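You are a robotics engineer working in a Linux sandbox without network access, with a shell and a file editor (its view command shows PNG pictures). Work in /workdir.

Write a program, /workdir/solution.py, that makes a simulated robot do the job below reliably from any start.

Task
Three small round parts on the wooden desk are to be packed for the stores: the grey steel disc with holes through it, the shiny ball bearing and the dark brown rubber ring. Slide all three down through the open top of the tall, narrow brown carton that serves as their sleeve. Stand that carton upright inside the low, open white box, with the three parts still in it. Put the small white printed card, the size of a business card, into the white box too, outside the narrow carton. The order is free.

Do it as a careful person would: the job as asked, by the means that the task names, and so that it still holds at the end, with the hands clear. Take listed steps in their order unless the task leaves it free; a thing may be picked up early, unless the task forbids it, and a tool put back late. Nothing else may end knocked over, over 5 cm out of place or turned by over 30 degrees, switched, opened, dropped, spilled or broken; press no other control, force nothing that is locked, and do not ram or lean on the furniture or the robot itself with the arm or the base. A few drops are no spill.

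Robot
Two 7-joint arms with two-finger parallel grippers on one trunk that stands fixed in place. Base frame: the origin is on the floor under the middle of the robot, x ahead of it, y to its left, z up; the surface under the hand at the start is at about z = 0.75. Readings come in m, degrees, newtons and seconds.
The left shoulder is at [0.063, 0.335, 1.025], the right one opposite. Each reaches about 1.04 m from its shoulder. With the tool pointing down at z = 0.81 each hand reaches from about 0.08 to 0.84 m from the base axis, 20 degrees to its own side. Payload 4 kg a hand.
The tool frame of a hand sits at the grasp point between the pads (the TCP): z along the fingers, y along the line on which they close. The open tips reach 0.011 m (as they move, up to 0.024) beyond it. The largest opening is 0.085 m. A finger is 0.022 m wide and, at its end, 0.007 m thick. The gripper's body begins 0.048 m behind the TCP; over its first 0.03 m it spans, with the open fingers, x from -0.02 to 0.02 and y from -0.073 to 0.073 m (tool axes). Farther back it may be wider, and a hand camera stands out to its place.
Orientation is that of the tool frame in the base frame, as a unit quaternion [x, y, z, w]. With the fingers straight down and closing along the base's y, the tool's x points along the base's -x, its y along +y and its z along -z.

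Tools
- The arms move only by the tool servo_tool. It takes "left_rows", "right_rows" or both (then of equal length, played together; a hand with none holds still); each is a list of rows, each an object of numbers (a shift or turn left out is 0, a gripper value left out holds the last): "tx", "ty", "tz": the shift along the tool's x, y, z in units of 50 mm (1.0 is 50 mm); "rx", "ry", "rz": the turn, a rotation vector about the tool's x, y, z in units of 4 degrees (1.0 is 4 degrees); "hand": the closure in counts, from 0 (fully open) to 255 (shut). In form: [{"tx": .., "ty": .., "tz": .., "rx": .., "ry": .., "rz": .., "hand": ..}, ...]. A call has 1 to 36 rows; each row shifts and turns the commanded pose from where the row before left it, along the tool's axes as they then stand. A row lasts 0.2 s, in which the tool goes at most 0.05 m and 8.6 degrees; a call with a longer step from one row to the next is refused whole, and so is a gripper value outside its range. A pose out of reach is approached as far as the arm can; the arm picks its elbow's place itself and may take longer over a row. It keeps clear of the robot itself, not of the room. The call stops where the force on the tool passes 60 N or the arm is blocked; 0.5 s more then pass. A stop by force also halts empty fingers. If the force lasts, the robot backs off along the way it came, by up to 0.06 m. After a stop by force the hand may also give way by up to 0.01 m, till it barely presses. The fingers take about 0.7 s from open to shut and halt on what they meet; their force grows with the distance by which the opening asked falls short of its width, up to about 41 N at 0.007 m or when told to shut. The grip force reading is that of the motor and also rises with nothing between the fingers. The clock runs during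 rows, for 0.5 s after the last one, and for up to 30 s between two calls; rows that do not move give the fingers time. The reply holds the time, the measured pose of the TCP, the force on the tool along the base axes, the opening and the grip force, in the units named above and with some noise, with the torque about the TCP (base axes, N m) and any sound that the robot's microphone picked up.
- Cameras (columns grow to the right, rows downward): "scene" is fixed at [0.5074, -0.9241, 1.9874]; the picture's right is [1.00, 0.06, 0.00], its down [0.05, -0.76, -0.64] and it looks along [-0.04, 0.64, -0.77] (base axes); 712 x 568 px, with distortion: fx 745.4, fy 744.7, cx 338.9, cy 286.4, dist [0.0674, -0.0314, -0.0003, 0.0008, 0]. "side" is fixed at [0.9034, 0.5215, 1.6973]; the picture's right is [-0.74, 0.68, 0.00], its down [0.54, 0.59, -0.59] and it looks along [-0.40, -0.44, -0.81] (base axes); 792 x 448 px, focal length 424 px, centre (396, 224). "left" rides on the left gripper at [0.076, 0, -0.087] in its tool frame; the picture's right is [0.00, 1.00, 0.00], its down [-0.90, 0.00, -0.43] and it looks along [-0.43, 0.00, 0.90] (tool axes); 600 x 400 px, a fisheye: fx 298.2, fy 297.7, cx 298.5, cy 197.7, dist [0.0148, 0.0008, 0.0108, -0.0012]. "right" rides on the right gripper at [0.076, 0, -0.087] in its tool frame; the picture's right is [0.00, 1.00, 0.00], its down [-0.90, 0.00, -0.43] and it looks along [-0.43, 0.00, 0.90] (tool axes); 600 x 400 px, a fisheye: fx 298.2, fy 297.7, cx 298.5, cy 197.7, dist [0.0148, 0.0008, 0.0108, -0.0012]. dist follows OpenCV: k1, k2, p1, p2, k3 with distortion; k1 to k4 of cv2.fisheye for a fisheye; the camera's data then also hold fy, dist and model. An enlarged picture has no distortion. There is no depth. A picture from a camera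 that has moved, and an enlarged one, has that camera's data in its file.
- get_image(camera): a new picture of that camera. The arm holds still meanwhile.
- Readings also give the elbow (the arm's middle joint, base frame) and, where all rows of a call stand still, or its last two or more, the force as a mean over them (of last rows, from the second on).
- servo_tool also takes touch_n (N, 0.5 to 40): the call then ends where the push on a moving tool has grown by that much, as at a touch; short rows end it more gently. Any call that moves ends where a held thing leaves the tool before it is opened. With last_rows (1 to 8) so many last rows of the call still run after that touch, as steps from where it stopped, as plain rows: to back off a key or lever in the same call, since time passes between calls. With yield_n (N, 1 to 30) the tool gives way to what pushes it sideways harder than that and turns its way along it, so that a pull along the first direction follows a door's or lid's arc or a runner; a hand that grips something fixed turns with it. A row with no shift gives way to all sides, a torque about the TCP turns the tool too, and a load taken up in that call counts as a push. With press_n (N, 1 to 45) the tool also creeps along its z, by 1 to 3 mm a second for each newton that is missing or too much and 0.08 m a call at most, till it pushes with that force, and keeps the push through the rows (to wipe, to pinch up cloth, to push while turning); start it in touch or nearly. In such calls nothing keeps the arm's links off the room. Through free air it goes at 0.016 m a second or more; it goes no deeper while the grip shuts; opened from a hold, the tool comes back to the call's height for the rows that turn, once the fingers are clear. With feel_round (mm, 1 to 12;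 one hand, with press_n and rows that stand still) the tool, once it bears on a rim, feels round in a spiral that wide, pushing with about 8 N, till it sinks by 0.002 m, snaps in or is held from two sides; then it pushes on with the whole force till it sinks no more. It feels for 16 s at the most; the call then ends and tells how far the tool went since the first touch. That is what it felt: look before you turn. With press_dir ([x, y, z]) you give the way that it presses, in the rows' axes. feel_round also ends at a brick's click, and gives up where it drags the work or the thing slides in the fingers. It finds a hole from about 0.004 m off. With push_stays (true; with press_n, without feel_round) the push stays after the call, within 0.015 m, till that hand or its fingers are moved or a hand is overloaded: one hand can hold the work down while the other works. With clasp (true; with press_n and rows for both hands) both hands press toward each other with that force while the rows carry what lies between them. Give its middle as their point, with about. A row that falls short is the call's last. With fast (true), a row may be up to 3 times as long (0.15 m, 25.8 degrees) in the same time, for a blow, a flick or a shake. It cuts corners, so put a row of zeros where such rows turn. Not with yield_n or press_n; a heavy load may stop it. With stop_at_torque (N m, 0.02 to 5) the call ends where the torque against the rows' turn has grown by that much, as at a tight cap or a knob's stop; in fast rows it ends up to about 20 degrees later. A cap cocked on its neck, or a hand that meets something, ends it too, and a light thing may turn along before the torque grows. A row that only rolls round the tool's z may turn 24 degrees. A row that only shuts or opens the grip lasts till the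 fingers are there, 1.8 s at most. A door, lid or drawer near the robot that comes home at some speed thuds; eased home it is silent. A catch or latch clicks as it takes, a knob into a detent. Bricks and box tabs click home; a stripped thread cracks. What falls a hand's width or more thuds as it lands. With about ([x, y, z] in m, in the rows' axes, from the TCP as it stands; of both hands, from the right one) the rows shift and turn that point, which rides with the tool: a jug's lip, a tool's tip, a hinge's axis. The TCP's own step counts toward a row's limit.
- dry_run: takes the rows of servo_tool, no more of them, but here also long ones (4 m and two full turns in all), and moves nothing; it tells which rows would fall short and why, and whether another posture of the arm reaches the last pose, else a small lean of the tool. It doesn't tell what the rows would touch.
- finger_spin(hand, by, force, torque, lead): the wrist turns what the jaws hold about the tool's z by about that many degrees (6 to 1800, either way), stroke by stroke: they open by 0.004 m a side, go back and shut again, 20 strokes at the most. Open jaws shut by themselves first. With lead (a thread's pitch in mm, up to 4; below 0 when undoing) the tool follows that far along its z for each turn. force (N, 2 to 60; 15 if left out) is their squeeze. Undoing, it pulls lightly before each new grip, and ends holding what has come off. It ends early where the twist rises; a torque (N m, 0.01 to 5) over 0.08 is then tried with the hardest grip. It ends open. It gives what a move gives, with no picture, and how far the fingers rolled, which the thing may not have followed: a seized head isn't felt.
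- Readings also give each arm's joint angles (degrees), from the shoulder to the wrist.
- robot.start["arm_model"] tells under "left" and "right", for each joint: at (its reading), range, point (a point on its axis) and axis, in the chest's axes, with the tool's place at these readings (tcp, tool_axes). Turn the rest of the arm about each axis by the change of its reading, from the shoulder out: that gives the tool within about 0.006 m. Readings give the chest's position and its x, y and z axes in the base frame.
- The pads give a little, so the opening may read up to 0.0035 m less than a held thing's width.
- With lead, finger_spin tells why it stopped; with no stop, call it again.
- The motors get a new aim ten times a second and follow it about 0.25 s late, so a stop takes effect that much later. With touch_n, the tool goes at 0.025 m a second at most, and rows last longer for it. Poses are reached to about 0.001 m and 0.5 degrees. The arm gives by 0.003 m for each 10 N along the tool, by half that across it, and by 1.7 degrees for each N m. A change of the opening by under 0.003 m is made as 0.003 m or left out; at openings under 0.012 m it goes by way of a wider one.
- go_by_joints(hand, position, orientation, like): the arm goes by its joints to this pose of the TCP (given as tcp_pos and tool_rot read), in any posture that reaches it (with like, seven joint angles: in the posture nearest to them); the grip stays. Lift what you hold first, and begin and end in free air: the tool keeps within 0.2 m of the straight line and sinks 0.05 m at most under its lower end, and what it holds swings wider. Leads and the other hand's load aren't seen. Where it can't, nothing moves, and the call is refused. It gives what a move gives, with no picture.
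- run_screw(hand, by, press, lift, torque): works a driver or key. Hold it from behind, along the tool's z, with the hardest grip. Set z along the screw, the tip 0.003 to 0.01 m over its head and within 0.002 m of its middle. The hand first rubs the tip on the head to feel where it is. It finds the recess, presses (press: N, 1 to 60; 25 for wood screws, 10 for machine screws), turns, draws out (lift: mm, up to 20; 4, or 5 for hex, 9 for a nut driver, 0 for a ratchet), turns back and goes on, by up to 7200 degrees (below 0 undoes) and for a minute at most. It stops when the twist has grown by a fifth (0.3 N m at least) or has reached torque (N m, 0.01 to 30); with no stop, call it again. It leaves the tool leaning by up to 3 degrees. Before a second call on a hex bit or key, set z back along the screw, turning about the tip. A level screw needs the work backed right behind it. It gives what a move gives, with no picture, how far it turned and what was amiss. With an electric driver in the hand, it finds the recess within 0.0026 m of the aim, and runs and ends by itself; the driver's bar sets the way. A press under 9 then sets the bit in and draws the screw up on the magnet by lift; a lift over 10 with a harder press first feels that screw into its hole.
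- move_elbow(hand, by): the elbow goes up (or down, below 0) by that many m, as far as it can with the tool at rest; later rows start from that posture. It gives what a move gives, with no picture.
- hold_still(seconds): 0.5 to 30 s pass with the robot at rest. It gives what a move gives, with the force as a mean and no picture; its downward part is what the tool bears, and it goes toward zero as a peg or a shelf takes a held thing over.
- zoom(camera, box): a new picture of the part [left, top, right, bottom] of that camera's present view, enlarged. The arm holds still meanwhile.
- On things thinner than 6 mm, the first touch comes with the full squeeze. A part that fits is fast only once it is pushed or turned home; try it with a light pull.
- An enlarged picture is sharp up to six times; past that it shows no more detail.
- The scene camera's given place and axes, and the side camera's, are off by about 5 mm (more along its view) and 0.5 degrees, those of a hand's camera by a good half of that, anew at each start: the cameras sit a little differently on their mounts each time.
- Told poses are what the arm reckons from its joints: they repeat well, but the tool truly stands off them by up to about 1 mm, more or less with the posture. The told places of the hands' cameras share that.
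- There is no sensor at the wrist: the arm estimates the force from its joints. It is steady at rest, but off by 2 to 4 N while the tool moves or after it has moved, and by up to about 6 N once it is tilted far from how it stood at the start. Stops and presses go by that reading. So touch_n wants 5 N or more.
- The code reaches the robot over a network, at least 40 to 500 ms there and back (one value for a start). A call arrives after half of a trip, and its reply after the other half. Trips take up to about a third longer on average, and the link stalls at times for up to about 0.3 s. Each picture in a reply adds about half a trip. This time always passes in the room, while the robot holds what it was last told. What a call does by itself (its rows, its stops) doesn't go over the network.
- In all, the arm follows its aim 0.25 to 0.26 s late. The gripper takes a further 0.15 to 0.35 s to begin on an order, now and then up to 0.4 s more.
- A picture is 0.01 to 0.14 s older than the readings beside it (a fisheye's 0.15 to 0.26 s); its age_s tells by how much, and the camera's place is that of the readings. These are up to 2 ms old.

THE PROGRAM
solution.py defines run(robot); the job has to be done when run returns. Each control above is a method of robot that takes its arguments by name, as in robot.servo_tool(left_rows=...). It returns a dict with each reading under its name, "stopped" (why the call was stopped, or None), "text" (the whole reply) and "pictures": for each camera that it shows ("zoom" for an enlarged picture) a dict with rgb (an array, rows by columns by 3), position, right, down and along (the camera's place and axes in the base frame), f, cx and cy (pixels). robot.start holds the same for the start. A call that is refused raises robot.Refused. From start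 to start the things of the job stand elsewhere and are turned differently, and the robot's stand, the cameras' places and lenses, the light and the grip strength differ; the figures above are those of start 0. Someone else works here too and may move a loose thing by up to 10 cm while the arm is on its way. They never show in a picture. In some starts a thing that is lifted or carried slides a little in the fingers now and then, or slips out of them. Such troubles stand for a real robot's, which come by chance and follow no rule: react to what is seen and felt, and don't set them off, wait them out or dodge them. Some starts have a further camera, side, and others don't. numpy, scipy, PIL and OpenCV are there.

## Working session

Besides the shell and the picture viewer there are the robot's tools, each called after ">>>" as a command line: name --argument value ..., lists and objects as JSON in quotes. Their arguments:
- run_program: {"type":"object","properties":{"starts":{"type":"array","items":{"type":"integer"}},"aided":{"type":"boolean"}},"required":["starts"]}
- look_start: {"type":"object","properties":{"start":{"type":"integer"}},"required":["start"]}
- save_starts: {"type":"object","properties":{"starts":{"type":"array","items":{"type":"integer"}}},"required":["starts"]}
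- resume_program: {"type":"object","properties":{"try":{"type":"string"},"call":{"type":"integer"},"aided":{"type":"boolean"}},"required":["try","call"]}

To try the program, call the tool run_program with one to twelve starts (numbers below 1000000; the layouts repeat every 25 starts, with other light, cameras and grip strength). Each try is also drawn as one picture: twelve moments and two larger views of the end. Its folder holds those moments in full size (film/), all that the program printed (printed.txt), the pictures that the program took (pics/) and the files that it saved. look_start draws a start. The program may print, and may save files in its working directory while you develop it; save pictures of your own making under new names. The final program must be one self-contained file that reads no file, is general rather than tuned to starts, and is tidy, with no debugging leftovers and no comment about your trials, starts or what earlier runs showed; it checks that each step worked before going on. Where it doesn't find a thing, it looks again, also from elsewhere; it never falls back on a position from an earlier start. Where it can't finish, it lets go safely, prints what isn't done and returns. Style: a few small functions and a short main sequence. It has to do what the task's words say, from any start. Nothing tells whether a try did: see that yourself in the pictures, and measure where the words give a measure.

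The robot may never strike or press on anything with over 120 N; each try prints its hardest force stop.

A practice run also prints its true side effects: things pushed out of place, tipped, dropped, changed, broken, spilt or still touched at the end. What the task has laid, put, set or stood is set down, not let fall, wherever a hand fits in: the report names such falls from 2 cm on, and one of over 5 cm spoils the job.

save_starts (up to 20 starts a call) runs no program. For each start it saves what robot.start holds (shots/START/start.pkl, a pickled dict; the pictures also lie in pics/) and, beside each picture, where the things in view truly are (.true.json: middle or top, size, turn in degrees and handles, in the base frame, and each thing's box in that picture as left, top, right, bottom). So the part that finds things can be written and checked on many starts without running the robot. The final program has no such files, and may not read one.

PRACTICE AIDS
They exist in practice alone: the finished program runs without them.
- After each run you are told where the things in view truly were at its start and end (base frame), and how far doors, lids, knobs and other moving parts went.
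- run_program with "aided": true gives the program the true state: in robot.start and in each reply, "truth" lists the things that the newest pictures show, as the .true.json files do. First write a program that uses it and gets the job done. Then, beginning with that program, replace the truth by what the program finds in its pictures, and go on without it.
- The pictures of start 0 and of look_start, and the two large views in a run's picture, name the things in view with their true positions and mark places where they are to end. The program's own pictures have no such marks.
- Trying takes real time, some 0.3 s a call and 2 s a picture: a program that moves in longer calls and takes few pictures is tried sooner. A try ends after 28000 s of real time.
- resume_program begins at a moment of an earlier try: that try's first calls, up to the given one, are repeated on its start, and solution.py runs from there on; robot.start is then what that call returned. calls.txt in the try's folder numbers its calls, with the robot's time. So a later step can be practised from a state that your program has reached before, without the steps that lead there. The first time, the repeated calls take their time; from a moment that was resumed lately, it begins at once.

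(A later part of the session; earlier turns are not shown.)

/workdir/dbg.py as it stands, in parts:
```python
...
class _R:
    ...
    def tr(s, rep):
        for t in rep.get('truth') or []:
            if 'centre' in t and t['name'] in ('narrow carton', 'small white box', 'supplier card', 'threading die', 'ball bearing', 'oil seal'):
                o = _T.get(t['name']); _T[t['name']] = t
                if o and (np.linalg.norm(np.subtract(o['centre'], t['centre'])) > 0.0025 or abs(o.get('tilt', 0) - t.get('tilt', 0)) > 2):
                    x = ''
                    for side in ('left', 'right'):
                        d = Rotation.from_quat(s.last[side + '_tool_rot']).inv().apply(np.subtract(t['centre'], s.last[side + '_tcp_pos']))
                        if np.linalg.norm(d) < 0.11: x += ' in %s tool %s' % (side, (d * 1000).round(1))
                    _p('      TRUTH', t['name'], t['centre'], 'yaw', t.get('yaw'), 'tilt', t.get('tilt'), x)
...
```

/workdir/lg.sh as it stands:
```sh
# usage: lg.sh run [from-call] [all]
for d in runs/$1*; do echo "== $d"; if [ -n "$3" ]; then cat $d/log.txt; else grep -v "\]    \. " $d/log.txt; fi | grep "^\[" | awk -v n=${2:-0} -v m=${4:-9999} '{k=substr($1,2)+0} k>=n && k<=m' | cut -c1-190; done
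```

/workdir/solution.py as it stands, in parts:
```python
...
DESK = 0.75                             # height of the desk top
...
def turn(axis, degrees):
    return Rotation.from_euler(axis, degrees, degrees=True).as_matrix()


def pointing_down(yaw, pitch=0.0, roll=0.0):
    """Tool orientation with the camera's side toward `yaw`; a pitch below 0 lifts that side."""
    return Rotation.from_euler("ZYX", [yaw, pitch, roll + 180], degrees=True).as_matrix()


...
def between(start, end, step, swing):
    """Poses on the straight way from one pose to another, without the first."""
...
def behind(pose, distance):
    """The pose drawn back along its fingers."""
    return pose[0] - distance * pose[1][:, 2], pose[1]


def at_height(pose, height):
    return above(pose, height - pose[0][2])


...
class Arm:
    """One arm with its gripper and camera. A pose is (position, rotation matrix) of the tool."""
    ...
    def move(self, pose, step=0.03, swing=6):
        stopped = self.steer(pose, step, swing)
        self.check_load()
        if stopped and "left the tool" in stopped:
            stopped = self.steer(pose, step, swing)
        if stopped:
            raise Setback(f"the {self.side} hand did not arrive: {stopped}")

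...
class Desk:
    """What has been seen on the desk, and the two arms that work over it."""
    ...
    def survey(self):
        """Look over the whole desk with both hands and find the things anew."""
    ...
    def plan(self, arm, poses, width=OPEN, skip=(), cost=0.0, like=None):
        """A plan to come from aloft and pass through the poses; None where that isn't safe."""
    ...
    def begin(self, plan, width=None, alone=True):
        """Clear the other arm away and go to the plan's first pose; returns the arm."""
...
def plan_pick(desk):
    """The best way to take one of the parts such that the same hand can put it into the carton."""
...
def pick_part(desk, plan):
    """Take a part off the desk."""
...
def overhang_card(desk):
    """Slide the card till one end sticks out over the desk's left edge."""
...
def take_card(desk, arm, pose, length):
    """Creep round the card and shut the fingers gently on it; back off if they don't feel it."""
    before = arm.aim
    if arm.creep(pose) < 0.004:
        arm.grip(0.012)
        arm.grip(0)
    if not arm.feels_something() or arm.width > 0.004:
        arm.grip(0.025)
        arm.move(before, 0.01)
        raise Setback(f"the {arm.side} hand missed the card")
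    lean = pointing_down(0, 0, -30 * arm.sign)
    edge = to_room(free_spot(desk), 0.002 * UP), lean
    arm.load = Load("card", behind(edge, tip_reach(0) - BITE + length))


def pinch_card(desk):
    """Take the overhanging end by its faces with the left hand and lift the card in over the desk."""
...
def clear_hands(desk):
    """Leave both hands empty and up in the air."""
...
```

>>> run_program --starts '[65,68,73,74,75,76,77,78,79,80,81,82]' --aided true

```text
start 65: the program ran to its end; ended at 583 s after 279 calls; force stops 0; side effects: none; picture: runs/019_start65/film.png
truly, at the start (base frame, m): threading die middle [0.511, 0.153, 0.757], turned 48.0 degrees; narrow carton middle [0.643, 0.068, 0.835], turned -125.0 degrees; ball bearing middle [0.53, 0.017, 0.756], turned 43.0 degrees; oil seal middle [0.674, -0.053, 0.754], turned 43.0 degrees; small white box top [0.535, -0.276, 0.754], turned -2.0 degrees; supplier card middle [0.774, 0.223, 0.75], turned 7.0 degrees; small white box middle [0.535, -0.276, 0.785], turned -2.0 degrees
truly, at the end (base frame, m): threading die middle [0.53, -0.321, 0.776], turned -2.0 degrees; narrow carton middle [0.533, -0.307, 0.839], turned -92.0 degrees; ball bearing middle [0.523, -0.3, 0.809], turned -51.0 degrees; oil seal middle [0.543, -0.31, 0.813], turned -156.0 degrees; small white box top [0.535, -0.276, 0.754], turned -2.0 degrees; supplier card middle [0.532, -0.238, 0.754], turned 88.0 degrees; small white box middle [0.535, -0.276, 0.785], turned -2.0 degrees; desk chair seat middle [0.434, -0.283, 0.599], turned to -0.0 degrees (shut -170.0, open 170.0)
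truly, parts that move: far pedestal top drawer slides from 0 (shut) to 400 (open) mm: 20 at the start, 20 to 20 on the way, 20 at the end; desk chair seat turns from -170 (shut) to 170 (open) degrees: -0 at the start, -0 to -0 on the way, -0 at the end
Done.

start 68: the program ran to its end; ended at 624 s after 341 calls; force stops 0; side effects: none; picture: runs/019_start68/film.png
truly, at the start (base frame, m): threading die middle [0.494, 0.053, 0.757], turned 74.0 degrees; narrow carton middle [0.712, 0.075, 0.835], turned 126.0 degrees; ball bearing middle [0.531, -0.013, 0.756], turned 113.0 degrees; oil seal middle [0.759, -0.168, 0.754], turned -27.0 degrees; small white box top [0.503, -0.177, 0.754], turned 4.0 degrees; supplier card middle [0.765, 0.186, 0.75], turned 6.0 degrees; small white box middle [0.503, -0.177, 0.785], turned 4.0 degrees
truly, at the end (base frame, m): threading die middle [0.509, -0.198, 0.777], turned -177.0 degrees; narrow carton middle [0.505, -0.211, 0.839], turned 94.0 degrees; ball bearing middle [0.517, -0.215, 0.778], turned -176.0 degrees; oil seal middle [0.5, -0.211, 0.802], turned 138.0 degrees; small white box top [0.503, -0.177, 0.754], turned 4.0 degrees; supplier card middle [0.495, -0.142, 0.754], turned 93.0 degrees; small white box middle [0.503, -0.177, 0.785], turned 4.0 degrees; desk chair seat middle [0.411, -0.31, 0.599], turned to -0.0 degrees (shut -170.0, open 170.0)
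truly, parts that move: far pedestal top drawer slides from 0 (shut) to 400 (open) mm: 20 at the start, 20 to 20 on the way, 20 at the end; desk chair seat turns from -170 (shut) to 170 (open) degrees: -0 at the start, -0 to -0 on the way, -0 at the end
Looking again: the card is not where it was expected
Done.

start 73: the program ran to its end; ended at 560 s after 275 calls; force stops 0; side effects: none; picture: runs/019_start73/film.png
truly, at the start (base frame, m): threading die middle [0.488, 0.02, 0.757], turned -88.0 degrees; narrow carton middle [0.651, 0.156, 0.835], turned -167.0 degrees; ball bearing middle [0.488, 0.137, 0.756], turned 63.0 degrees; oil seal middle [0.766, 0.082, 0.754], turned 83.0 degrees; small white box top [0.512, -0.088, 0.754], turned 84.0 degrees; supplier card middle [0.74, 0.274, 0.75], turned 11.0 degrees; small white box middle [0.512, -0.088, 0.785], turned 84.0 degrees
truly, at the end (base frame, m): threading die middle [0.484, -0.098, 0.802], turned -90.0 degrees; narrow carton middle [0.479, -0.085, 0.839], turned 174.0 degrees; ball bearing middle [0.468, -0.073, 0.777], turned -97.0 degrees; oil seal middle [0.474, -0.075, 0.832], turned 23.0 degrees; small white box top [0.512, -0.088, 0.754], turned 84.0 degrees; supplier card middle [0.544, -0.101, 0.754], turned -7.0 degrees; small white box middle [0.512, -0.088, 0.785], turned 84.0 degrees
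truly, parts that move: far pedestal top drawer slides from 0 (shut) to 400 (open) mm: 20 at the start, 20 to 20 on the way, 20 at the end; desk chair seat turns from -170 (shut) to 170 (open) degrees: -0 at the start, -0 to -0 on the way, -0 at the end
Done.

start 74: the program ran to its end; ended at 608 s after 322 calls; force stops 0; side effects: none; picture: runs/019_start74/film.png
truly, at the start (base frame, m): threading die middle [0.623, -0.137, 0.757], turned 80.0 degrees; narrow carton middle [0.683, 0.033, 0.835], turned 131.0 degrees; ball bearing middle [0.505, -0.313, 0.756], turned 114.0 degrees; oil seal middle [0.641, -0.057, 0.754], turned 55.0 degrees; small white box top [0.706, -0.283, 0.754], turned -10.0 degrees; supplier card middle [0.764, 0.151, 0.75], turned 4.0 degrees; small white box middle [0.706, -0.283, 0.785], turned -10.0 degrees
truly, at the end (base frame, m): threading die middle [0.722, -0.349, 0.807], turned -177.0 degrees; narrow carton middle [0.71, -0.361, 0.839], turned 92.0 degrees; ball bearing middle [0.698, -0.358, 0.777], turned 2.0 degrees; oil seal middle [0.712, -0.369, 0.78], turned -166.0 degrees; small white box top [0.709, -0.328, 0.754], turned 2.0 degrees; supplier card middle [0.701, -0.284, 0.754], turned 93.0 degrees; small white box middle [0.709, -0.328, 0.785], turned 2.0 degrees; hub drawing middle [0.892, -0.597, 0.75], its own corners [[0.946, -0.742, 0.75], [1.046, -0.592, 0.75], [0.838, -0.453, 0.751], [0.738, -0.602, 0.75]], 100% lying open; sketch pad middle [1.002, -0.412, 0.753], turned -97.0 degrees; pencil middle [1.009, -0.493, 0.76], turned -2.0 degrees; parts catalogue middle [1.02, -0.196, 0.791], turned -99.0 degrees; parts catalogue middle [1.022, -0.195, 0.762], turned -96.0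 degrees
truly, parts that move: desk chair seat turns from -170 (shut) to 170 (open) degrees: -0 at the start, -0 to -0 on the way, -0 at the end; far pedestal top drawer slides from 0 (shut) to 400 (open) mm: 20 at the start, 20 to 20 on the way, 20 at the end
Looking again: the box is not where it was expected
Done.

start 75: the program ran to its end; ended at 704 s after 325 calls; force stops 0; side effects: none; picture: runs/019_start75/film.png
truly, at the start (base frame, m): threading die middle [0.407, 0.264, 0.757], turned -137.0 degrees; narrow carton middle [0.61, 0.223, 0.835], turned -179.0 degrees; ball bearing middle [0.589, -0.038, 0.756], turned -138.0 degrees; oil seal middle [0.465, 0.139, 0.754], turned -143.0 degrees; small white box top [0.611, -0.322, 0.754], turned -116.0 degrees; supplier card middle [0.695, 0.33, 0.75], turned 9.0 degrees; small white box middle [0.611, -0.322, 0.785], turned -116.0 degrees
truly, at the end (base frame, m): threading die middle [0.577, -0.312, 0.795], turned 144.0 degrees; narrow carton middle [0.579, -0.309, 0.839], turned 155.0 degrees; ball bearing middle [0.578, -0.311, 0.764], turned -8.0 degrees; oil seal middle [0.581, -0.306, 0.784], turned -130.0 degrees; small white box top [0.611, -0.322, 0.754], turned -116.0 degrees; supplier card middle [0.64, -0.341, 0.754], turned -26.0 degrees; small white box middle [0.611, -0.322, 0.785], turned -116.0 degrees; hub drawing middle [0.893, -0.403, 0.75], its own corners [[0.96, -0.541, 0.75], [1.046, -0.383, 0.75], [0.826, -0.264, 0.751], [0.74, -0.422, 0.75]], 100% lying open; pencil middle [1.0, -0.288, 0.76], turned 3.0 degrees; sketch pad middle [0.985, -0.208, 0.753], turned -92.0 degrees
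truly, parts that move: desk chair seat turns from -170 (shut) to 170 (open) degrees: -0 at the start, -0 to -0 on the way, -0 at the end; far pedestal top drawer slides from 0 (shut) to 400 (open) mm: 20 at the start, 20 to 20 on the way, 20 at the end
Done.

start 76: the program ran to its end; ended at 1774 s after 896 calls; force stops 0; side effects: none; picture: runs/019_start76/film.png
truly, at the start (base frame, m): threading die middle [0.586, 0.064, 0.757], turned -35.0 degrees; narrow carton middle [0.723, 0.124, 0.835], turned 148.0 degrees; ball bearing middle [0.542, -0.017, 0.756], turned -112.0 degrees; oil seal middle [0.765, 0.044, 0.754], turned 172.0 degrees; small white box top [0.694, -0.107, 0.754], turned -122.0 degrees; supplier card middle [0.744, 0.322, 0.75], turned 13.0 degrees; small white box middle [0.694, -0.107, 0.785], turned -122.0 degrees
truly, at the end (base frame, m): threading die middle [0.519, -0.012, 0.772], turned 88.0 degrees; narrow carton middle [0.521, 0.0, 0.835], turned 180.0 degrees; ball bearing middle [0.522, 0.015, 0.774], turned 105.0 degrees; oil seal middle [0.521, -0.013, 0.813], turned -34.0 degrees; small white box top [0.694, -0.107, 0.754], turned -122.0 degrees; supplier card middle [0.696, 0.136, 0.75], turned 72.0 degrees; small white box middle [0.694, -0.107, 0.785], turned -122.0 degrees; small mug middle [0.851, 0.246, 0.793], turned -17.0 degrees
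truly, parts that move: far pedestal top drawer slides from 0 (shut) to 400 (open) mm: 20 at the start, 20 to 20 on the way, 20 at the end; desk chair seat turns from -170 (shut) to 170 (open) degrees: -0 at the start, -0 to -0 on the way, -0 at the end
Looking again: the card is not where it was expected
Looking again: the card is not in the right hand
Looking again: the card is not in the left hand
Looking again: the card is not in the right hand
Looking again: the carton has no better place to stand
Looking again: the card is not in the right hand
Looking again: the card is not where it was expected
Looking again: the card is not in the right hand
Not done: the card is not in the white box; the carton does not stand in the white box

start 77: the program ran to its end; ended at 597 s after 293 calls; force stops 0; side effects: none; picture: runs/019_start77/film.png
truly, at the start (base frame, m): threading die middle [0.57, 0.042, 0.757], turned 99.0 degrees; narrow carton middle [0.494, 0.173, 0.835], turned 85.0 degrees; ball bearing middle [0.48, 0.091, 0.756], turned -72.0 degrees; oil seal middle [0.637, -0.227, 0.754], turned -62.0 degrees; small white box top [0.494, -0.193, 0.754], turned 32.0 degrees; supplier card middle [0.765, 0.22, 0.75], turned 4.0 degrees; small white box middle [0.494, -0.193, 0.785], turned 32.0 degrees
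truly, at the end (base frame, m): threading die middle [0.486, -0.165, 0.777], turned 33.0 degrees; narrow carton middle [0.473, -0.163, 0.839], turned -58.0 degrees; ball bearing middle [0.465, -0.172, 0.807], turned -141.0 degrees; oil seal middle [0.473, -0.145, 0.779], turned 27.0 degrees; small white box top [0.494, -0.193, 0.754], turned 32.0 degrees; supplier card middle [0.504, -0.225, 0.754], turned -58.0 degrees; small white box middle [0.494, -0.193, 0.785], turned 32.0 degrees; desk chair seat middle [0.399, -0.267, 0.599], turned to -0.0 degrees (shut -170.0, open 170.0)
truly, parts that move: far pedestal top drawer slides from 0 (shut) to 400 (open) mm: 20 at the start, 20 to 20 on the way, 20 at the end; desk chair seat turns from -170 (shut) to 170 (open) degrees: -0 at the start, -0 to -0 on the way, -0 at the end
Done.

start 78: the program ran to its end; ended at 633 s after 314 calls; force stops 0; side effects: none; picture: runs/019_start78/film.png
truly, at the start (base frame, m): threading die middle [0.816, 0.118, 0.757], turned -179.0 degrees; narrow carton middle [0.753, 0.078, 0.835], turned -160.0 degrees; ball bearing middle [0.665, -0.024, 0.756], turned 18.0 degrees; oil seal middle [0.775, 0.203, 0.754], turned -172.0 degrees; small white box top [0.674, -0.212, 0.754], turned -103.0 degrees; supplier card middle [0.782, 0.286, 0.75], turned 14.0 degrees; small white box middle [0.674, -0.212, 0.785], turned -103.0 degrees
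truly, at the end (base frame, m): threading die middle [0.634, -0.191, 0.805], turned 80.0 degrees; narrow carton middle [0.643, -0.205, 0.839], turned 168.0 degrees; ball bearing middle [0.64, -0.219, 0.778], turned 159.0 degrees; oil seal middle [0.646, -0.196, 0.778], turned 10.0 degrees; small white box top [0.674, -0.212, 0.754], turned -103.0 degrees; supplier card middle [0.706, -0.226, 0.754], turned -12.0 degrees; small white box middle [0.674, -0.212, 0.785], turned -103.0 degrees; desk chair seat middle [0.505, -0.257, 0.599], turned to -0.0 degrees (shut -170.0, open 170.0)
truly, parts that move: far pedestal top drawer slides from 0 (shut) to 400 (open) mm: 20 at the start, 20 to 20 on the way, 20 at the end; desk chair seat turns from -170 (shut) to 170 (open) degrees: -0 at the start, -0 to -0 on the way, -0 at the end
Done.

start 79: the program ran to its end; ended at 1094 s after 455 calls; force stops 0; side effects: none; picture: runs/019_start79/film.png
truly, at the start (base frame, m): threading die middle [0.644, 0.199, 0.757], turned -35.0 degrees; narrow carton middle [0.662, -0.068, 0.835], turned 176.0 degrees; ball bearing middle [0.432, 0.079, 0.756], turned 1.0 degrees; oil seal middle [0.497, -0.111, 0.754], turned -70.0 degrees; small white box top [0.632, -0.331, 0.754], turned 105.0 degrees; supplier card middle [0.725, 0.288, 0.75], turned 11.0 degrees; small white box middle [0.632, -0.331, 0.785], turned 105.0 degrees
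truly, at the end (base frame, m): threading die middle [0.607, -0.338, 0.787], turned 67.0 degrees; narrow carton middle [0.6, -0.339, 0.839], turned 15.0 degrees; ball bearing middle [0.594, -0.352, 0.821], turned 135.0 degrees; oil seal middle [0.601, -0.34, 0.772], turned -148.0 degrees; small white box top [0.632, -0.331, 0.754], turned 105.0 degrees; supplier card middle [0.664, -0.314, 0.754], turned -166.0 degrees; small white box middle [0.632, -0.331, 0.785], turned 105.0 degrees; hub drawing middle [0.947, -0.438, 0.75], its own corners [[1.018, -0.574, 0.75], [1.099, -0.413, 0.75], [0.875, -0.301, 0.751], [0.795, -0.462, 0.75]], 100% lying open; sketch pad middle [1.032, -0.24, 0.753], turned -90.0 degrees; desk chair seat middle [0.423, -0.241, 0.599], turned to -0.0 degrees (shut -170.0, open 170.0)
truly, parts that move: desk chair seat turns from -170 (shut) to 170 (open) degrees: -0 at the start, -0 to -0 on the way, -0 at the end; far pedestal top drawer slides from 0 (shut) to 400 (open) mm: 20 at the start, 20 to 20 on the way, 20 at the end
Looking again: the card is not in the right hand
Done.

start 80: the program ran to its end; ended at 596 s after 321 calls; force stops 0; side effects: none; picture: runs/019_start80/film.png
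truly, at the start (base frame, m): threading die middle [0.611, -0.206, 0.757], turned -133.0 degrees; narrow carton middle [0.718, -0.035, 0.835], turned -25.0 degrees; ball bearing middle [0.801, -0.1, 0.756], turned -159.0 degrees; oil seal middle [0.615, -0.065, 0.754], turned -75.0 degrees; small white box top [0.598, -0.346, 0.754], turned 154.0 degrees; supplier card middle [0.79, 0.09, 0.75], turned 5.0 degrees; small white box middle [0.598, -0.346, 0.785], turned 154.0 degrees
truly, at the end (base frame, m): threading die middle [0.589, -0.365, 0.777], turned -26.0 degrees; narrow carton middle [0.584, -0.377, 0.839], turned -115.0 degrees; ball bearing middle [0.589, -0.393, 0.814], turned -44.0 degrees; oil seal middle [0.572, -0.38, 0.779], turned -2.0 degrees; small white box top [0.598, -0.346, 0.754], turned 154.0 degrees; supplier card middle [0.604, -0.311, 0.754], turned 65.0 degrees; small white box middle [0.598, -0.346, 0.785], turned 154.0 degrees; desk chair seat middle [0.432, -0.403, 0.599], turned to -0.0 degrees (shut -170.0, open 170.0)
truly, parts that move: far pedestal top drawer slides from 0 (shut) to 400 (open) mm: 20 at the start, 20 to 20 on the way, 20 at the end; desk chair seat turns from -170 (shut) to 170 (open) degrees: -0 at the start, -0 to -0 on the way, -0 at the end
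Looking again: the part is not in the right hand
Done.

start 81: the program ran to its end; ended at 619 s after 279 calls; force stops 0; side effects: none; picture: runs/019_start81/film.png
truly, at the start (base frame, m): threading die middle [0.674, -0.001, 0.757], turned 174.0 degrees; narrow carton middle [0.476, 0.035, 0.835], turned 61.0 degrees; ball bearing middle [0.784, -0.104, 0.756], turned 102.0 degrees; oil seal middle [0.553, -0.046, 0.754], turned 160.0 degrees; small white box top [0.565, -0.233, 0.754], turned 161.0 degrees; supplier card middle [0.78, 0.271, 0.75], turned 10.0 degrees; small white box middle [0.565, -0.233, 0.785], turned 161.0 degrees
truly, at the end (base frame, m): threading die middle [0.549, -0.256, 0.776], turned 165.0 degrees; narrow carton middle [0.554, -0.264, 0.839], turned 71.0 degrees; ball bearing middle [0.572, -0.271, 0.778], turned -118.0 degrees; oil seal middle [0.554, -0.264, 0.807], turned -179.0 degrees; small white box top [0.565, -0.233, 0.754], turned 161.0 degrees; supplier card middle [0.574, -0.197, 0.754], turned 71.0 degrees; small white box middle [0.565, -0.233, 0.785], turned 161.0 degrees; desk chair seat middle [0.47, -0.254, 0.599], turned to -0.0 degrees (shut -170.0, open 170.0)
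truly, parts that move: far pedestal top drawer slides from 0 (shut) to 400 (open) mm: 20 at the start, 20 to 20 on the way, 20 at the end; desk chair seat turns from -170 (shut) to 170 (open) degrees: -0 at the start, -0 to -0 on the way, -0 at the end
Done.

start 82: the program ran to its end; ended at 576 s after 278 calls; force stops 0; side effects: none; picture: runs/019_start82/film.png
truly, at the start (base frame, m): threading die middle [0.432, -0.003, 0.757], turned 96.0 degrees; narrow carton middle [0.704, -0.058, 0.835], turned -83.0 degrees; ball bearing middle [0.511, 0.133, 0.756], turned -21.0 degrees; oil seal middle [0.673, -0.175, 0.754], turned -21.0 degrees; small white box top [0.493, -0.172, 0.754], turned 176.0 degrees; supplier card middle [0.67, 0.304, 0.75], turned 17.0 degrees; small white box middle [0.493, -0.172, 0.785], turned 176.0 degrees
truly, at the end (base frame, m): threading die middle [0.497, -0.207, 0.777], turned -167.0 degrees; narrow carton middle [0.491, -0.207, 0.839], turned -94.0 degrees; ball bearing middle [0.481, -0.193, 0.777], turned 1.0 degrees; oil seal middle [0.483, -0.222, 0.78], turned 176.0 degrees; small white box top [0.494, -0.172, 0.754], turned 176.0 degrees; supplier card middle [0.492, -0.132, 0.754], turned 88.0 degrees; small white box middle [0.494, -0.172, 0.785], turned 176.0 degrees; desk chair seat middle [0.419, -0.251, 0.599], turned to -0.0 degrees (shut -170.0, open 170.0)
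truly, parts that move: far pedestal top drawer slides from 0 (shut) to 400 (open) mm: 20 at the start, 20 to 20 on the way, 20 at the end; desk chair seat turns from -170 (shut) to 170 (open) degrees: -0 at the start, -0 to -0 on the way, -0 at the end
Done.
```

```bash
cd /workdir && for r in 76 79 80; do bash lg.sh 019_start$r 0 a | grep -v -E "HEARD|LOWWAY" | grep -B5 "SETBACK the .* is not in" | sed -E 's/ q \[.*//; s/; the commanded.*//' | cut -c1-130; done
```

```text
[255 515s]    . servo right 2 [0.563, 0.1846, 0.9809] f [-0.7, -1.3, 0.3] w 0.0008 27.6
[255 515s]       TRUTH supplier card [0.576, 0.2, 0.955] yaw 25.0 tilt 55  in right tool [-8.5 -0.1 31.7]
[256 517s]    . servo right 23 [0.6058, 0.101, 0.981] f [-1.3, -0.8, 1.3] w 0.0 27.9
[256 517s] STOPPED stopped in row 7 (right hand): the held thing left the tool
[256 517s]       TRUTH supplier card [0.625, 0.142, 0.75] yaw 176.0 tilt 180 
[256 517s] SETBACK the card is not in the right hand
--
[393 796s]    . servo left 3 [0.4878, 0.5312, 0.8925] f [3.1, 6.9, -1.2] w 0.0008 27.9
[393 796s]       TRUTH supplier card [0.506, 0.488, 0.892] yaw -146.0 tilt 180  in left tool [-9.  -0.6 46. ]
[394 798s]    . servo left 10 [0.5427, 0.3162, 0.8928] f [3.8, 7.0, -0.7] w 0.0 28.1
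[394 798s] STOPPED stopped in row 8 (left hand): the held thing left the tool
[394 798s]       TRUTH supplier card [0.596, 0.362, 0.75] yaw 172.0 tilt 180 
[394 798s] SETBACK the card is not in the left hand
--
[487 981s] > lay_card
[488 982s]    . servo right 1 [0.6171, 0.182, 0.9293] f [0.8, -0.8, -0.1] w 0.0008 27.5
[488 982s]       TRUTH supplier card [0.626, 0.2, 0.903] yaw -140.0 tilt 125  in right tool [-8.   0.  32.1]
[489 985s]    . servo right 20 [0.6819, -0.0034, 0.929] f [0.6, -1.4, 0.5] w 0.0 28.2
[489 985s] STOPPED stopped in row 13 (right hand): the held thing left the tool
[489 985s] SETBACK the card is not in the right hand
--
[696 1373s]    . servo right 2 [0.5622, 0.1848, 0.9565] f [-0.6, -1.2, 0.2] w 0.0008 27.4
[696 1373s]       TRUTH supplier card [0.574, 0.201, 0.931] yaw -156.0 tilt 125  in right tool [-9.8  0.2 30.9]
[697 1376s]    . servo right 23 [0.6534, 0.0105, 0.9571] f [-0.8, -1.9, -0.4] w 0.0 27.1
[697 1376s] STOPPED stopped in row 13 (right hand): the held thing left the tool
[697 1376s]       TRUTH supplier card [0.677, 0.02, 0.75] yaw -98.0 tilt 180 
[697 1376s] SETBACK the card is not in the right hand
--
[893 1769s]    . servo left 6 [0.5761, 0.3173, 0.9621] f [4.3, 4.5, -1.3] w 0.025 0.1
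[893 1769s] > lay_card
[894 1771s]    . servo right 23 [0.6468, 0.0877, 0.9946] f [-1.7, -2.9, -0.9] w 0.0 27.4
[894 1771s] STOPPED stopped in row 8 (right hand): the held thing left the tool
[894 1771s]       TRUTH supplier card [0.696, 0.136, 0.75] yaw 72.0 tilt 0 
[894 1771s] SETBACK the card is not in the right hand
[201 469s]    . servo right 7 [0.584, 0.1846, 1.1198] f [1.8, -1.0, -1.4] w 0.0007 32.8
[201 469s]       TRUTH supplier card [0.597, 0.199, 1.095] yaw 24.0 tilt 55  in right tool [-7.5 -0.4 30.6]
[202 474s]    . go_by right 0 [0.6636, -0.2415, 1.1034] f [0.5, -4.1, 0.1] w 0.0 32.4
[202 474s] STOPPED stopped (right hand): the held thing left the tool
[202 474s]       TRUTH supplier card [0.751, -0.19, 0.75] yaw -160.0 tilt 180 
[202 474s] SETBACK the card is not in the right hand
[41 72s]    . servo right 3 [0.6147, -0.0684, 0.8005] f [1.2, 1.5, -0.2] w 0.0645 0.0
[42 74s]    . servo right 7 [0.6142, -0.0684, 0.7754] f [0.1, 0.7, -0.8] w 0.0639 0.2
[43 76s]    . servo right 1 [0.6147, -0.068, 0.7769] f [-0.5, 0.2, 1.6] w 0.0279 14.7
[44 77s]    . servo right 4 [0.6123, -0.0666, 0.8104] f [0.0, 0.4, -1.4] w 0.0285 0.0
[44 77s] STOPPED stopped in row 3 (right hand): the held thing left the tool
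[44 77s] SETBACK the part is not in the right hand
```

```bash
cd /workdir && cat > slides.py <<'EOF'
import re,sys,glob,numpy as np
for f in sorted(sum([glob.glob('runs/%s*/log.txt'%a) for a in sys.argv[1:]],[])):
    last={}; out=[]; sq={}; n=0
    for l in open(f):
        m=re.search(r'\. \w+ (left|right) \d+ .* w ([\d.]+) ([\d.]+) q',l)
        if m:
            sq[m[1]]=float(m[3])
            if sq[m[1]]<2: last={k:v for k,v in last.items() if k[1]!=m[1]}
        m=re.match(r'\[(\d+).*TRUTH (\w+ \w+)',l)
        if m:
            for side,v in re.findall(r'in (\w+) tool \[(.*?)\]',l):
                v=np.array(v.split(),float); k=(m[2],side)
                if sq.get(side,0)>2 and abs(v[1])<4:
                    if k in last and np.linalg.norm(v-last[k])>2.8: out.append('%s:%s%.0f'%(m[1],m[2][-4:],np.linalg.norm(v-last[k])))
                    last[k]=v
        m=re.match(r'\[(\d+).*SETBACK the (\w+) is not in the',l)
        if m: out.append('%s:%s-OUT'%(m[1],m[2]))
    if out: print(f[5:-8],*out)
EOF
python3 slides.py 012 014 015 019; bash lg.sh 019_start76 | grep -v TRUTH | grep -B3 "SETBACK the card is not where\|no better" | cut -c1-130;  bash lg.sh 019_start68 | grep -B6 "SETBACK the card is not where" | cut -c1-130; bash lg.sh 019_start80 36 "" 80 | cut -c1-150 | head
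```

```text
012_start50 222:card4
012_start53 94:ring3
014_start50 44:ring3
014_start52 72:ring4 118:seal5 252:seal8
014_start53 45:seal3 213:rton4 416:carton-OUT 463:rton4
014_start55 69: die4 210:rton7
014_start71 244:rton3 244:seal5
015_start52 248:rton7
015_start64 170:card-OUT
015_start65 202:carton-OUT 249:carton-OUT 296:carton-OUT 343:carton-OUT 390:carton-OUT 437:carton-OUT 484:carton-OUT 531:carton-OUT
015_start66 46:seal5
015_start70 44:seal4
019_start74 174:card3
019_start75 142: die4
019_start76 256:card-OUT 394:card-OUT 489:card-OUT 697:card-OUT 894:card-OUT
019_start77 73:seal3 248:rton3 248:ring3
019_start79 46:seal5 202:card-OUT
019_start80 44:part-OUT
019_start82 191:card3 234:rton4
[113 226s] > slide_card
[120 241s] FIND card 1 
[129 262s] FIND card 1 
[129 262s] SETBACK the card is not where it was expected
--
[546 1079s] > stand_carton
[551 1086s] FIND carton 1 [ 0.781  0.121 -0.337] 0.93 err rton [ 0.8 59.7] -0.3
[551 1086s] > shift_carton
[551 1086s] SETBACK the carton has no better place to stand
--
[755 1480s] > slide_card
[762 1498s] FIND card 1 [  0.62    0.153 152.4  ] 0.47 err card [  4.9 -21.6] 87.4
[768 1511s] FIND card 1 [ 0.615  0.176 64.312] 0.88 err card [-0.2  0.7] -0.7
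[768 1511s] SETBACK the card is not where it was expected
[109 200s] FIND carton 1 [  0.708   0.077 126.225] 0.82 err rton [-0.6  0.3] 0.2
[115 210s] FIND card 1 [0.765 0.186 6.   ] 0.90 err card [0.4 0. ] 0.0
[115 210s] > slide_card
[120 222s]       TRUTH supplier card [0.793, 0.254, 0.75] yaw 5.0 tilt 0  in left tool [-58.9 -68.7  10.4]
[122 222s] FIND card 1 
[131 242s] FIND card 1 
[131 242s] SETBACK the card is not where it was expected
== runs/019_start80
[40 70s] FIND near part 1 [   0.615   -0.067 -119.064]err seal [ 0.1 -2.1]
[44 77s] STOPPED stopped in row 3 (right hand): the held thing left the tool; the commanded pose is now the measured one
[44 77s] SETBACK the part is not in the right hand
[45 79s] > survey
[79 129s] FIND box 10 [  0.595  -0.344 154.594] 0.86 err  box [-2.7  1.8] 0.6
[79 129s] FIND carton 10 [  0.717  -0.035 154.988] 0.94 err rton [-1.3  0.3] -0.0
[79 129s] FIND card 10 [0.789 0.09  5.1  ] 0.81 err card [-1.1 -0.5] 0.1
[79 129s] FIND part 10 [ 0.609 -0.206  0.   ] 0.78 err  die [-2.1  0.2] -0.0|[ 0.613 -0.065  0.   ] 0.77 err seal [-2.1  0.6] 0.0|[ 0.8   -0.099  0.  
[79 129s] > pick_part
```

```bash
cd /workdir && cat src/*.py > solution.py; cat >> solution.py <<'EOF'

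def run(robot):
    desk=Desk(robot)
    for k in range(3):
        try:
            desk.survey(); overhang_card(desk); pinch_card(desk); break
        except Setback as e: print(e)
    arm=desk.left; a=at_height(arm.aim,DESK+0.28); arm.move(a); b=(a[0]+[0.05,-0.2,0],turn('y',40)@a[1])
    for i in range(24):
        try: arm.move((b,a)[i%2])
        except Setback as e: print('move',i,e); break
    print('end',i,arm.width,arm.squeeze)
EOF
```

```text
(no output)
```

>>> run_program --starts '[75,77,82,76]' --aided true

```text
start 75: the program ran to its end; ended at 286 s after 124 calls; force stops 0; side effects: supplier card is still touched; picture: runs/020_start75/film.png
truly, at the start (base frame, m): threading die middle [0.407, 0.264, 0.757], turned -137.0 degrees; narrow carton middle [0.61, 0.223, 0.835], turned -179.0 degrees; ball bearing middle [0.589, -0.038, 0.756], turned -138.0 degrees; oil seal middle [0.465, 0.139, 0.754], turned -143.0 degrees; small white box top [0.611, -0.322, 0.754], turned -116.0 degrees; supplier card middle [0.695, 0.33, 0.75], turned 9.0 degrees; small white box middle [0.611, -0.322, 0.785], turned -116.0 degrees
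truly, at the end (base frame, m): threading die middle [0.407, 0.264, 0.757], turned -137.0 degrees; narrow carton middle [0.61, 0.223, 0.835], turned -179.0 degrees; ball bearing middle [0.589, -0.038, 0.756], turned -138.0 degrees; oil seal middle [0.465, 0.139, 0.754], turned -143.0 degrees; small white box top [0.611, -0.322, 0.754], turned -116.0 degrees; supplier card middle [0.476, 0.513, 1.03], turned 29.0 degrees; small white box middle [0.611, -0.322, 0.785], turned -116.0 degrees
truly, parts that move: far pedestal top drawer slides from 0 (shut) to 400 (open) mm: 20 at the start, 20 to 20 on the way, 20 at the end
end 23 0.0008 30.2

start 77: the program ran to its end; ended at 373 s after 185 calls; force stops 0; side effects: none; picture: runs/020_start77/film.png
truly, at the start (base frame, m): threading die middle [0.57, 0.042, 0.757], turned 99.0 degrees; narrow carton middle [0.494, 0.173, 0.835], turned 85.0 degrees; ball bearing middle [0.48, 0.091, 0.756], turned -72.0 degrees; oil seal middle [0.637, -0.227, 0.754], turned -62.0 degrees; small white box top [0.494, -0.193, 0.754], turned 32.0 degrees; supplier card middle [0.765, 0.22, 0.75], turned 4.0 degrees; small white box middle [0.494, -0.193, 0.785], turned 32.0 degrees
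truly, at the end (base frame, m): threading die middle [0.57, 0.042, 0.757], turned 99.0 degrees; narrow carton middle [0.494, 0.173, 0.835], turned 85.0 degrees; ball bearing middle [0.48, 0.091, 0.756], turned -72.0 degrees; oil seal middle [0.637, -0.227, 0.754], turned -62.0 degrees; small white box top [0.494, -0.193, 0.754], turned 32.0 degrees; supplier card middle [0.571, 0.368, 0.75], turned 56.0 degrees; small white box middle [0.494, -0.193, 0.785], turned 32.0 degrees
truly, parts that move: far pedestal top drawer slides from 0 (shut) to 400 (open) mm: 20 at the start, 20 to 20 on the way, 20 at the end
the card is not where it was expected
move 11 the card is not in the left hand
end 11 0.0 28.8

start 82: the program ran to its end; ended at 243 s after 115 calls; force stops 0; side effects: none; picture: runs/020_start82/film.png
truly, at the start (base frame, m): threading die middle [0.432, -0.003, 0.757], turned 96.0 degrees; narrow carton middle [0.704, -0.058, 0.835], turned -83.0 degrees; ball bearing middle [0.511, 0.133, 0.756], turned -21.0 degrees; oil seal middle [0.673, -0.175, 0.754], turned -21.0 degrees; small white box top [0.493, -0.172, 0.754], turned 176.0 degrees; supplier card middle [0.67, 0.304, 0.75], turned 17.0 degrees; small white box middle [0.493, -0.172, 0.785], turned 176.0 degrees
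truly, at the end (base frame, m): 
truly, parts that move: far pedestal top drawer slides from 0 (shut) to 400 (open) mm: 20 at the start, 20 to 20 on the way, 20 at the end
move 14 the card is not in the left hand
end 14 0.0 17.6

start 76: the program ran to its end; ended at 245 s after 118 calls; force stops 0; side effects: none; picture: runs/020_start76/film.png
truly, at the start (base frame, m): threading die middle [0.586, 0.064, 0.757], turned -35.0 degrees; narrow carton middle [0.723, 0.124, 0.835], turned 148.0 degrees; ball bearing middle [0.542, -0.017, 0.756], turned -112.0 degrees; oil seal middle [0.765, 0.044, 0.754], turned 172.0 degrees; small white box top [0.694, -0.107, 0.754], turned -122.0 degrees; supplier card middle [0.744, 0.322, 0.75], turned 13.0 degrees; small white box middle [0.694, -0.107, 0.785], turned -122.0 degrees
truly, at the end (base frame, m): threading die middle [0.586, 0.064, 0.757], turned -35.0 degrees; narrow carton middle [0.723, 0.124, 0.835], turned 148.0 degrees; ball bearing middle [0.542, -0.017, 0.756], turned -112.0 degrees; oil seal middle [0.765, 0.044, 0.754], turned 172.0 degrees; small white box top [0.694, -0.107, 0.754], turned -122.0 degrees; supplier card middle [0.541, 0.394, 0.75], turned 52.0 degrees; small white box middle [0.694, -0.107, 0.785], turned -122.0 degrees
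truly, parts that move: far pedestal top drawer slides from 0 (shut) to 400 (open) mm: 20 at the start, 20 to 20 on the way, 20 at the end
move 1 the card is not in the left hand
end 1 0.0 27.9
```

```bash
cd /workdir && cat src/*.py | sed 's/arm.grip(0)$/arm.grip(0.0003)/' > solution.py; cat >> solution.py <<'EOF'

Arm.feels_something=lambda s:s.width>0.00055 and (s.width<0.004 or s.squeeze>2)
def shake(arm,a,n):
    b=(a[0]+[0.05,-0.2,0],turn('y',30)@a[1])
    print('hold',arm.width,arm.squeeze)
    for i in range(n):
        try: arm.move((b,a)[i%2])
        except Setback as e: print('move',i,e); break
    print('end',i,arm.width,arm.squeeze)
def run(robot):
    desk=Desk(robot); desk.survey()
    desk.parts=desk.parts[:1]; plan=plan_pick(desk); pick_part(desk,plan); arm=plan.arm
    a=np.array([0.55,0.15,DESK+0.28]),pointing_down(0,-30)
    desk.begin(desk.plan(arm,[a])); shake(arm,a,24); clear_hands(desk)
    for k in range(3):
        try:
            desk.survey(); overhang_card(desk); pinch_card(desk); break
        except Setback as e: print(e)
    arm=desk.left; a=at_height(behind(arm.aim,-0.06),DESK+0.28); arm.move(a); shake(arm,a,60)
EOF
```

```text
(no output)
```

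>>> run_program --starts '[77,82,76]' --aided true

```text
start 77: the program ran to its end; ended at 379 s after 184 calls; force stops 0; side effects: none; picture: runs/021_start77/film.png
truly, at the start (base frame, m): threading die middle [0.57, 0.042, 0.757], turned 99.0 degrees; narrow carton middle [0.494, 0.173, 0.835], turned 85.0 degrees; ball bearing middle [0.48, 0.091, 0.756], turned -72.0 degrees; oil seal middle [0.637, -0.227, 0.754], turned -62.0 degrees; small white box top [0.494, -0.193, 0.754], turned 32.0 degrees; supplier card middle [0.765, 0.22, 0.75], turned 4.0 degrees; small white box middle [0.494, -0.193, 0.785], turned 32.0 degrees
truly, at the end (base frame, m): 
truly, parts that move: far pedestal top drawer slides from 0 (shut) to 400 (open) mm: 20 at the start, 20 to 20 on the way, 20 at the end; desk chair seat turns from -170 (shut) to 170 (open) degrees: -0 at the start, -0 to -0 on the way, -0 at the end
hold 0.0371 30.9
move 18 the part is not in the left hand
end 18 0.0263 0.1
hold 0.0007 29.4
move 14 the card is not in the left hand
end 14 0.0 29.8

start 82: the program ran to its end; ended at 520 s after 236 calls; force stops 0; side effects: supplier card is still touched; picture: runs/021_start82/film.png
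truly, at the start (base frame, m): threading die middle [0.432, -0.003, 0.757], turned 96.0 degrees; narrow carton middle [0.704, -0.058, 0.835], turned -83.0 degrees; ball bearing middle [0.511, 0.133, 0.756], turned -21.0 degrees; oil seal middle [0.673, -0.175, 0.754], turned -21.0 degrees; small white box top [0.493, -0.172, 0.754], turned 176.0 degrees; supplier card middle [0.67, 0.304, 0.75], turned 17.0 degrees; small white box middle [0.493, -0.172, 0.785], turned 176.0 degrees
truly, at the end (base frame, m): threading die middle [0.43, -0.004, 0.757], turned 104.0 degrees; narrow carton middle [0.704, -0.058, 0.835], turned -83.0 degrees; ball bearing middle [0.511, 0.133, 0.756], turned -21.0 degrees; oil seal middle [0.673, -0.175, 0.754], turned -21.0 degrees; small white box top [0.493, -0.172, 0.754], turned 176.0 degrees; supplier card middle [0.464, 0.406, 1.03], turned 39.0 degrees; small white box middle [0.493, -0.172, 0.785], turned 176.0 degrees
truly, parts that move: desk chair seat turns from -170 (shut) to 170 (open) degrees: -0 at the start, -0 to -0 on the way, -0 at the end; far pedestal top drawer slides from 0 (shut) to 400 (open) mm: 20 at the start, 20 to 20 on the way, 20 at the end
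hold 0.0374 19.7
end 23 0.0367 22.0
hold 0.0007 15.6
end 59 0.0007 15.3

start 76: the program ran to its end; ended at 355 s after 179 calls; force stops 0; side effects: none; picture: runs/021_start76/film.png
truly, at the start (base frame, m): threading die middle [0.586, 0.064, 0.757], turned -35.0 degrees; narrow carton middle [0.723, 0.124, 0.835], turned 148.0 degrees; ball bearing middle [0.542, -0.017, 0.756], turned -112.0 degrees; oil seal middle [0.765, 0.044, 0.754], turned 172.0 degrees; small white box top [0.694, -0.107, 0.754], turned -122.0 degrees; supplier card middle [0.744, 0.322, 0.75], turned 13.0 degrees; small white box middle [0.694, -0.107, 0.785], turned -122.0 degrees
truly, at the end (base frame, m): 
truly, parts that move: desk chair seat turns from -170 (shut) to 170 (open) degrees: -0 at the start, -0 to -0 on the way, -0 at the end; far pedestal top drawer slides from 0 (shut) to 400 (open) mm: 20 at the start, 20 to 20 on the way, 20 at the end
hold 0.0386 33.9
move 9 the part is not in the left hand
end 9 0.0285 0.0
hold 0.0008 26.7
move 4 the card is not in the left hand
end 4 0.0 27.3
```

```bash
cd /workdir && cat src/*.py > solution.py; cat >> solution.py <<'EOF'

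def shake(arm,a,n,step=0.03):
    b=(a[0]+[0.05,-0.2,0],turn('y',30)@a[1])
    for i in range(n):
        try:
            for p in between(arm.aim,(b,a)[i%2],0.11,30): arm.move(p,step)
        except Setback as e: print('move',i,e); break
    print('end',i,arm.width,arm.squeeze)
def run(robot):
    desk=Desk(robot); desk.survey()
    desk.parts=desk.parts[:1]; plan=plan_pick(desk); pick_part(desk,plan); arm=plan.arm
    a=np.array([0.55,0.45,DESK+0.1]),pointing_down(0,-10)
    desk.begin(desk.plan(arm,[a])); shake(arm,a,24); clear_hands(desk)
    for k in range(3):
        try:
            desk.survey(); overhang_card(desk); pinch_card(desk); break
        except Setback as e: print(e)
    arm=desk.left; a=at_height(behind(arm.aim,-0.06),DESK+0.28); arm.move(a); shake(arm,a,30)
EOF
cat dbg.py | sed 's/> 0.0025 or/> 0.0 or/' >> solution.py
```

```text
(no output)
```

>>> run_program --starts '[77,76]' --aided true

```text
start 77: the program ran to its end; ended at 505 s after 272 calls; force stops 0; side effects: supplier card on the floor; supplier card was dropped, not set down; supplier card was let fall 71 cm into its place; picture: runs/022_start77/film.png
truly, at the start (base frame, m): threading die middle [0.57, 0.042, 0.757], turned 99.0 degrees; narrow carton middle [0.494, 0.173, 0.835], turned 85.0 degrees; ball bearing middle [0.48, 0.091, 0.756], turned -72.0 degrees; oil seal middle [0.637, -0.227, 0.754], turned -62.0 degrees; small white box top [0.494, -0.193, 0.754], turned 32.0 degrees; supplier card middle [0.765, 0.22, 0.75], turned 4.0 degrees; small white box middle [0.494, -0.193, 0.785], turned 32.0 degrees
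truly, at the end (base frame, m): threading die middle [0.579, 0.447, 0.757], turned -77.0 degrees; narrow carton middle [0.494, 0.173, 0.835], turned 85.0 degrees; ball bearing middle [0.48, 0.091, 0.756], turned -72.0 degrees; oil seal middle [0.637, -0.227, 0.754], turned -62.0 degrees; small white box top [0.494, -0.193, 0.754], turned 32.0 degrees; supplier card middle [0.53, 0.66, 0.0], turned -99.0 degrees; small white box middle [0.494, -0.193, 0.785], turned 32.0 degrees
truly, parts that move: far pedestal top drawer slides from 0 (shut) to 400 (open) mm: 20 at the start, 20 to 20 on the way, 20 at the end; desk chair seat turns from -170 (shut) to 170 (open) degrees: -0 at the start, -0 to -0 on the way, -0 at the end
move 21 the part is not in the left hand
end 21 0.0263 0.0
the card is not where it was expected
rms, -0.02)
                                ~~~~~~~~~~^^^^^^^^
KeyError: 'card'

start 76: the program ran to its end; ended at 374 s after 203 calls; force stops 0; side effects: none; picture: runs/022_start76/film.png
truly, at the start (base frame, m): threading die middle [0.586, 0.064, 0.757], turned -35.0 degrees; narrow carton middle [0.723, 0.124, 0.835], turned 148.0 degrees; ball bearing middle [0.542, -0.017, 0.756], turned -112.0 degrees; oil seal middle [0.765, 0.044, 0.754], turned 172.0 degrees; small white box top [0.694, -0.107, 0.754], turned -122.0 degrees; supplier card middle [0.744, 0.322, 0.75], turned 13.0 degrees; small white box middle [0.694, -0.107, 0.785], turned -122.0 degrees
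truly, at the end (base frame, m): threading die middle [0.586, 0.064, 0.757], turned -35.0 degrees; narrow carton middle [0.723, 0.124, 0.835], turned 148.0 degrees; ball bearing middle [0.582, 0.33, 0.756], turned 78.0 degrees; oil seal middle [0.765, 0.044, 0.754], turned 172.0 degrees; small white box top [0.773, -0.141, 0.754], turned -122.0 degrees; supplier card middle [0.62, 0.238, 0.75], turned 31.0 degrees; small white box middle [0.773, -0.141, 0.785], turned -122.0 degrees; small mug middle [0.851, 0.246, 0.793], turned -17.0 degrees
truly, parts that move: desk chair seat turns from -170 (shut) to 170 (open) degrees: -0 at the start, -0 to -0 on the way, -0 at the end; far pedestal top drawer slides from 0 (shut) to 400 (open) mm: 20 at the start, 20 to 20 on the way, 20 at the end
move 2 the part is not in the left hand
end 2 0.0285 0.2
move 16 the card is not in the left hand
end 16 0.0 28.3
```

```bash
cd /workdir && for r in 76 77; do echo; echo $r; grep -E "in left tool|SETBACK" runs/022_start$r/log.txt | sed -E 's/.*in left tool \[(.*)\]/\1/; s/.*SETBACK.*/SETBACK/' | awk '{if(NF==3) printf "%.0f,%.0f ",$1,$3; else printf "\n%s\n",$0}'; done
```

```text
76
1,20 2,20 2,20 2,20 1,20 2,20 1,20 3,24 3,23 15,93 
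SETBACK
-13,24 -9,26 -11,39 1,25 4,40 -1,25 -0,25 0,42 -8,47 -9,47 -9,46 -9,46 -8,47 -9,46 -9,46 -9,46 -8,46 -9,46 -9,46 -9,46 -8,46 -9,46 -8,46 -8,46 -9,47 -8,47 -9,46 -9,46 -9,46 -9,46 -9,47 -9,46 -9,46 -9,46 -9,46 -9,46 -9,46 -8,46 -8,46 -9,46 -9,46 -9,47 -8,46 -8,46 -9,46 
SETBACK

77
1,19 2,19 2,23 2,23 2,23 2,23 2,23 2,23 2,23 1,23 2,25 3,25 3,25 2,25 3,25 2,25 2,25 3,27 3,28 3,28 4,28 3,27 4,28 4,28 3,28 3,27 3,27 3,28 3,28 4,28 3,28 3,28 4,28 4,28 4,27 4,28 5,28 4,28 4,28 5,28 4,28 4,28 4,28 4,28 3,28 4,28 5,28 12,98 
SETBACK
19,39 -6,26 -4,26 -8,38 2,25 5,39 0,24 2,40 -1,24 -1,40 -8,51 
SETBACK
```

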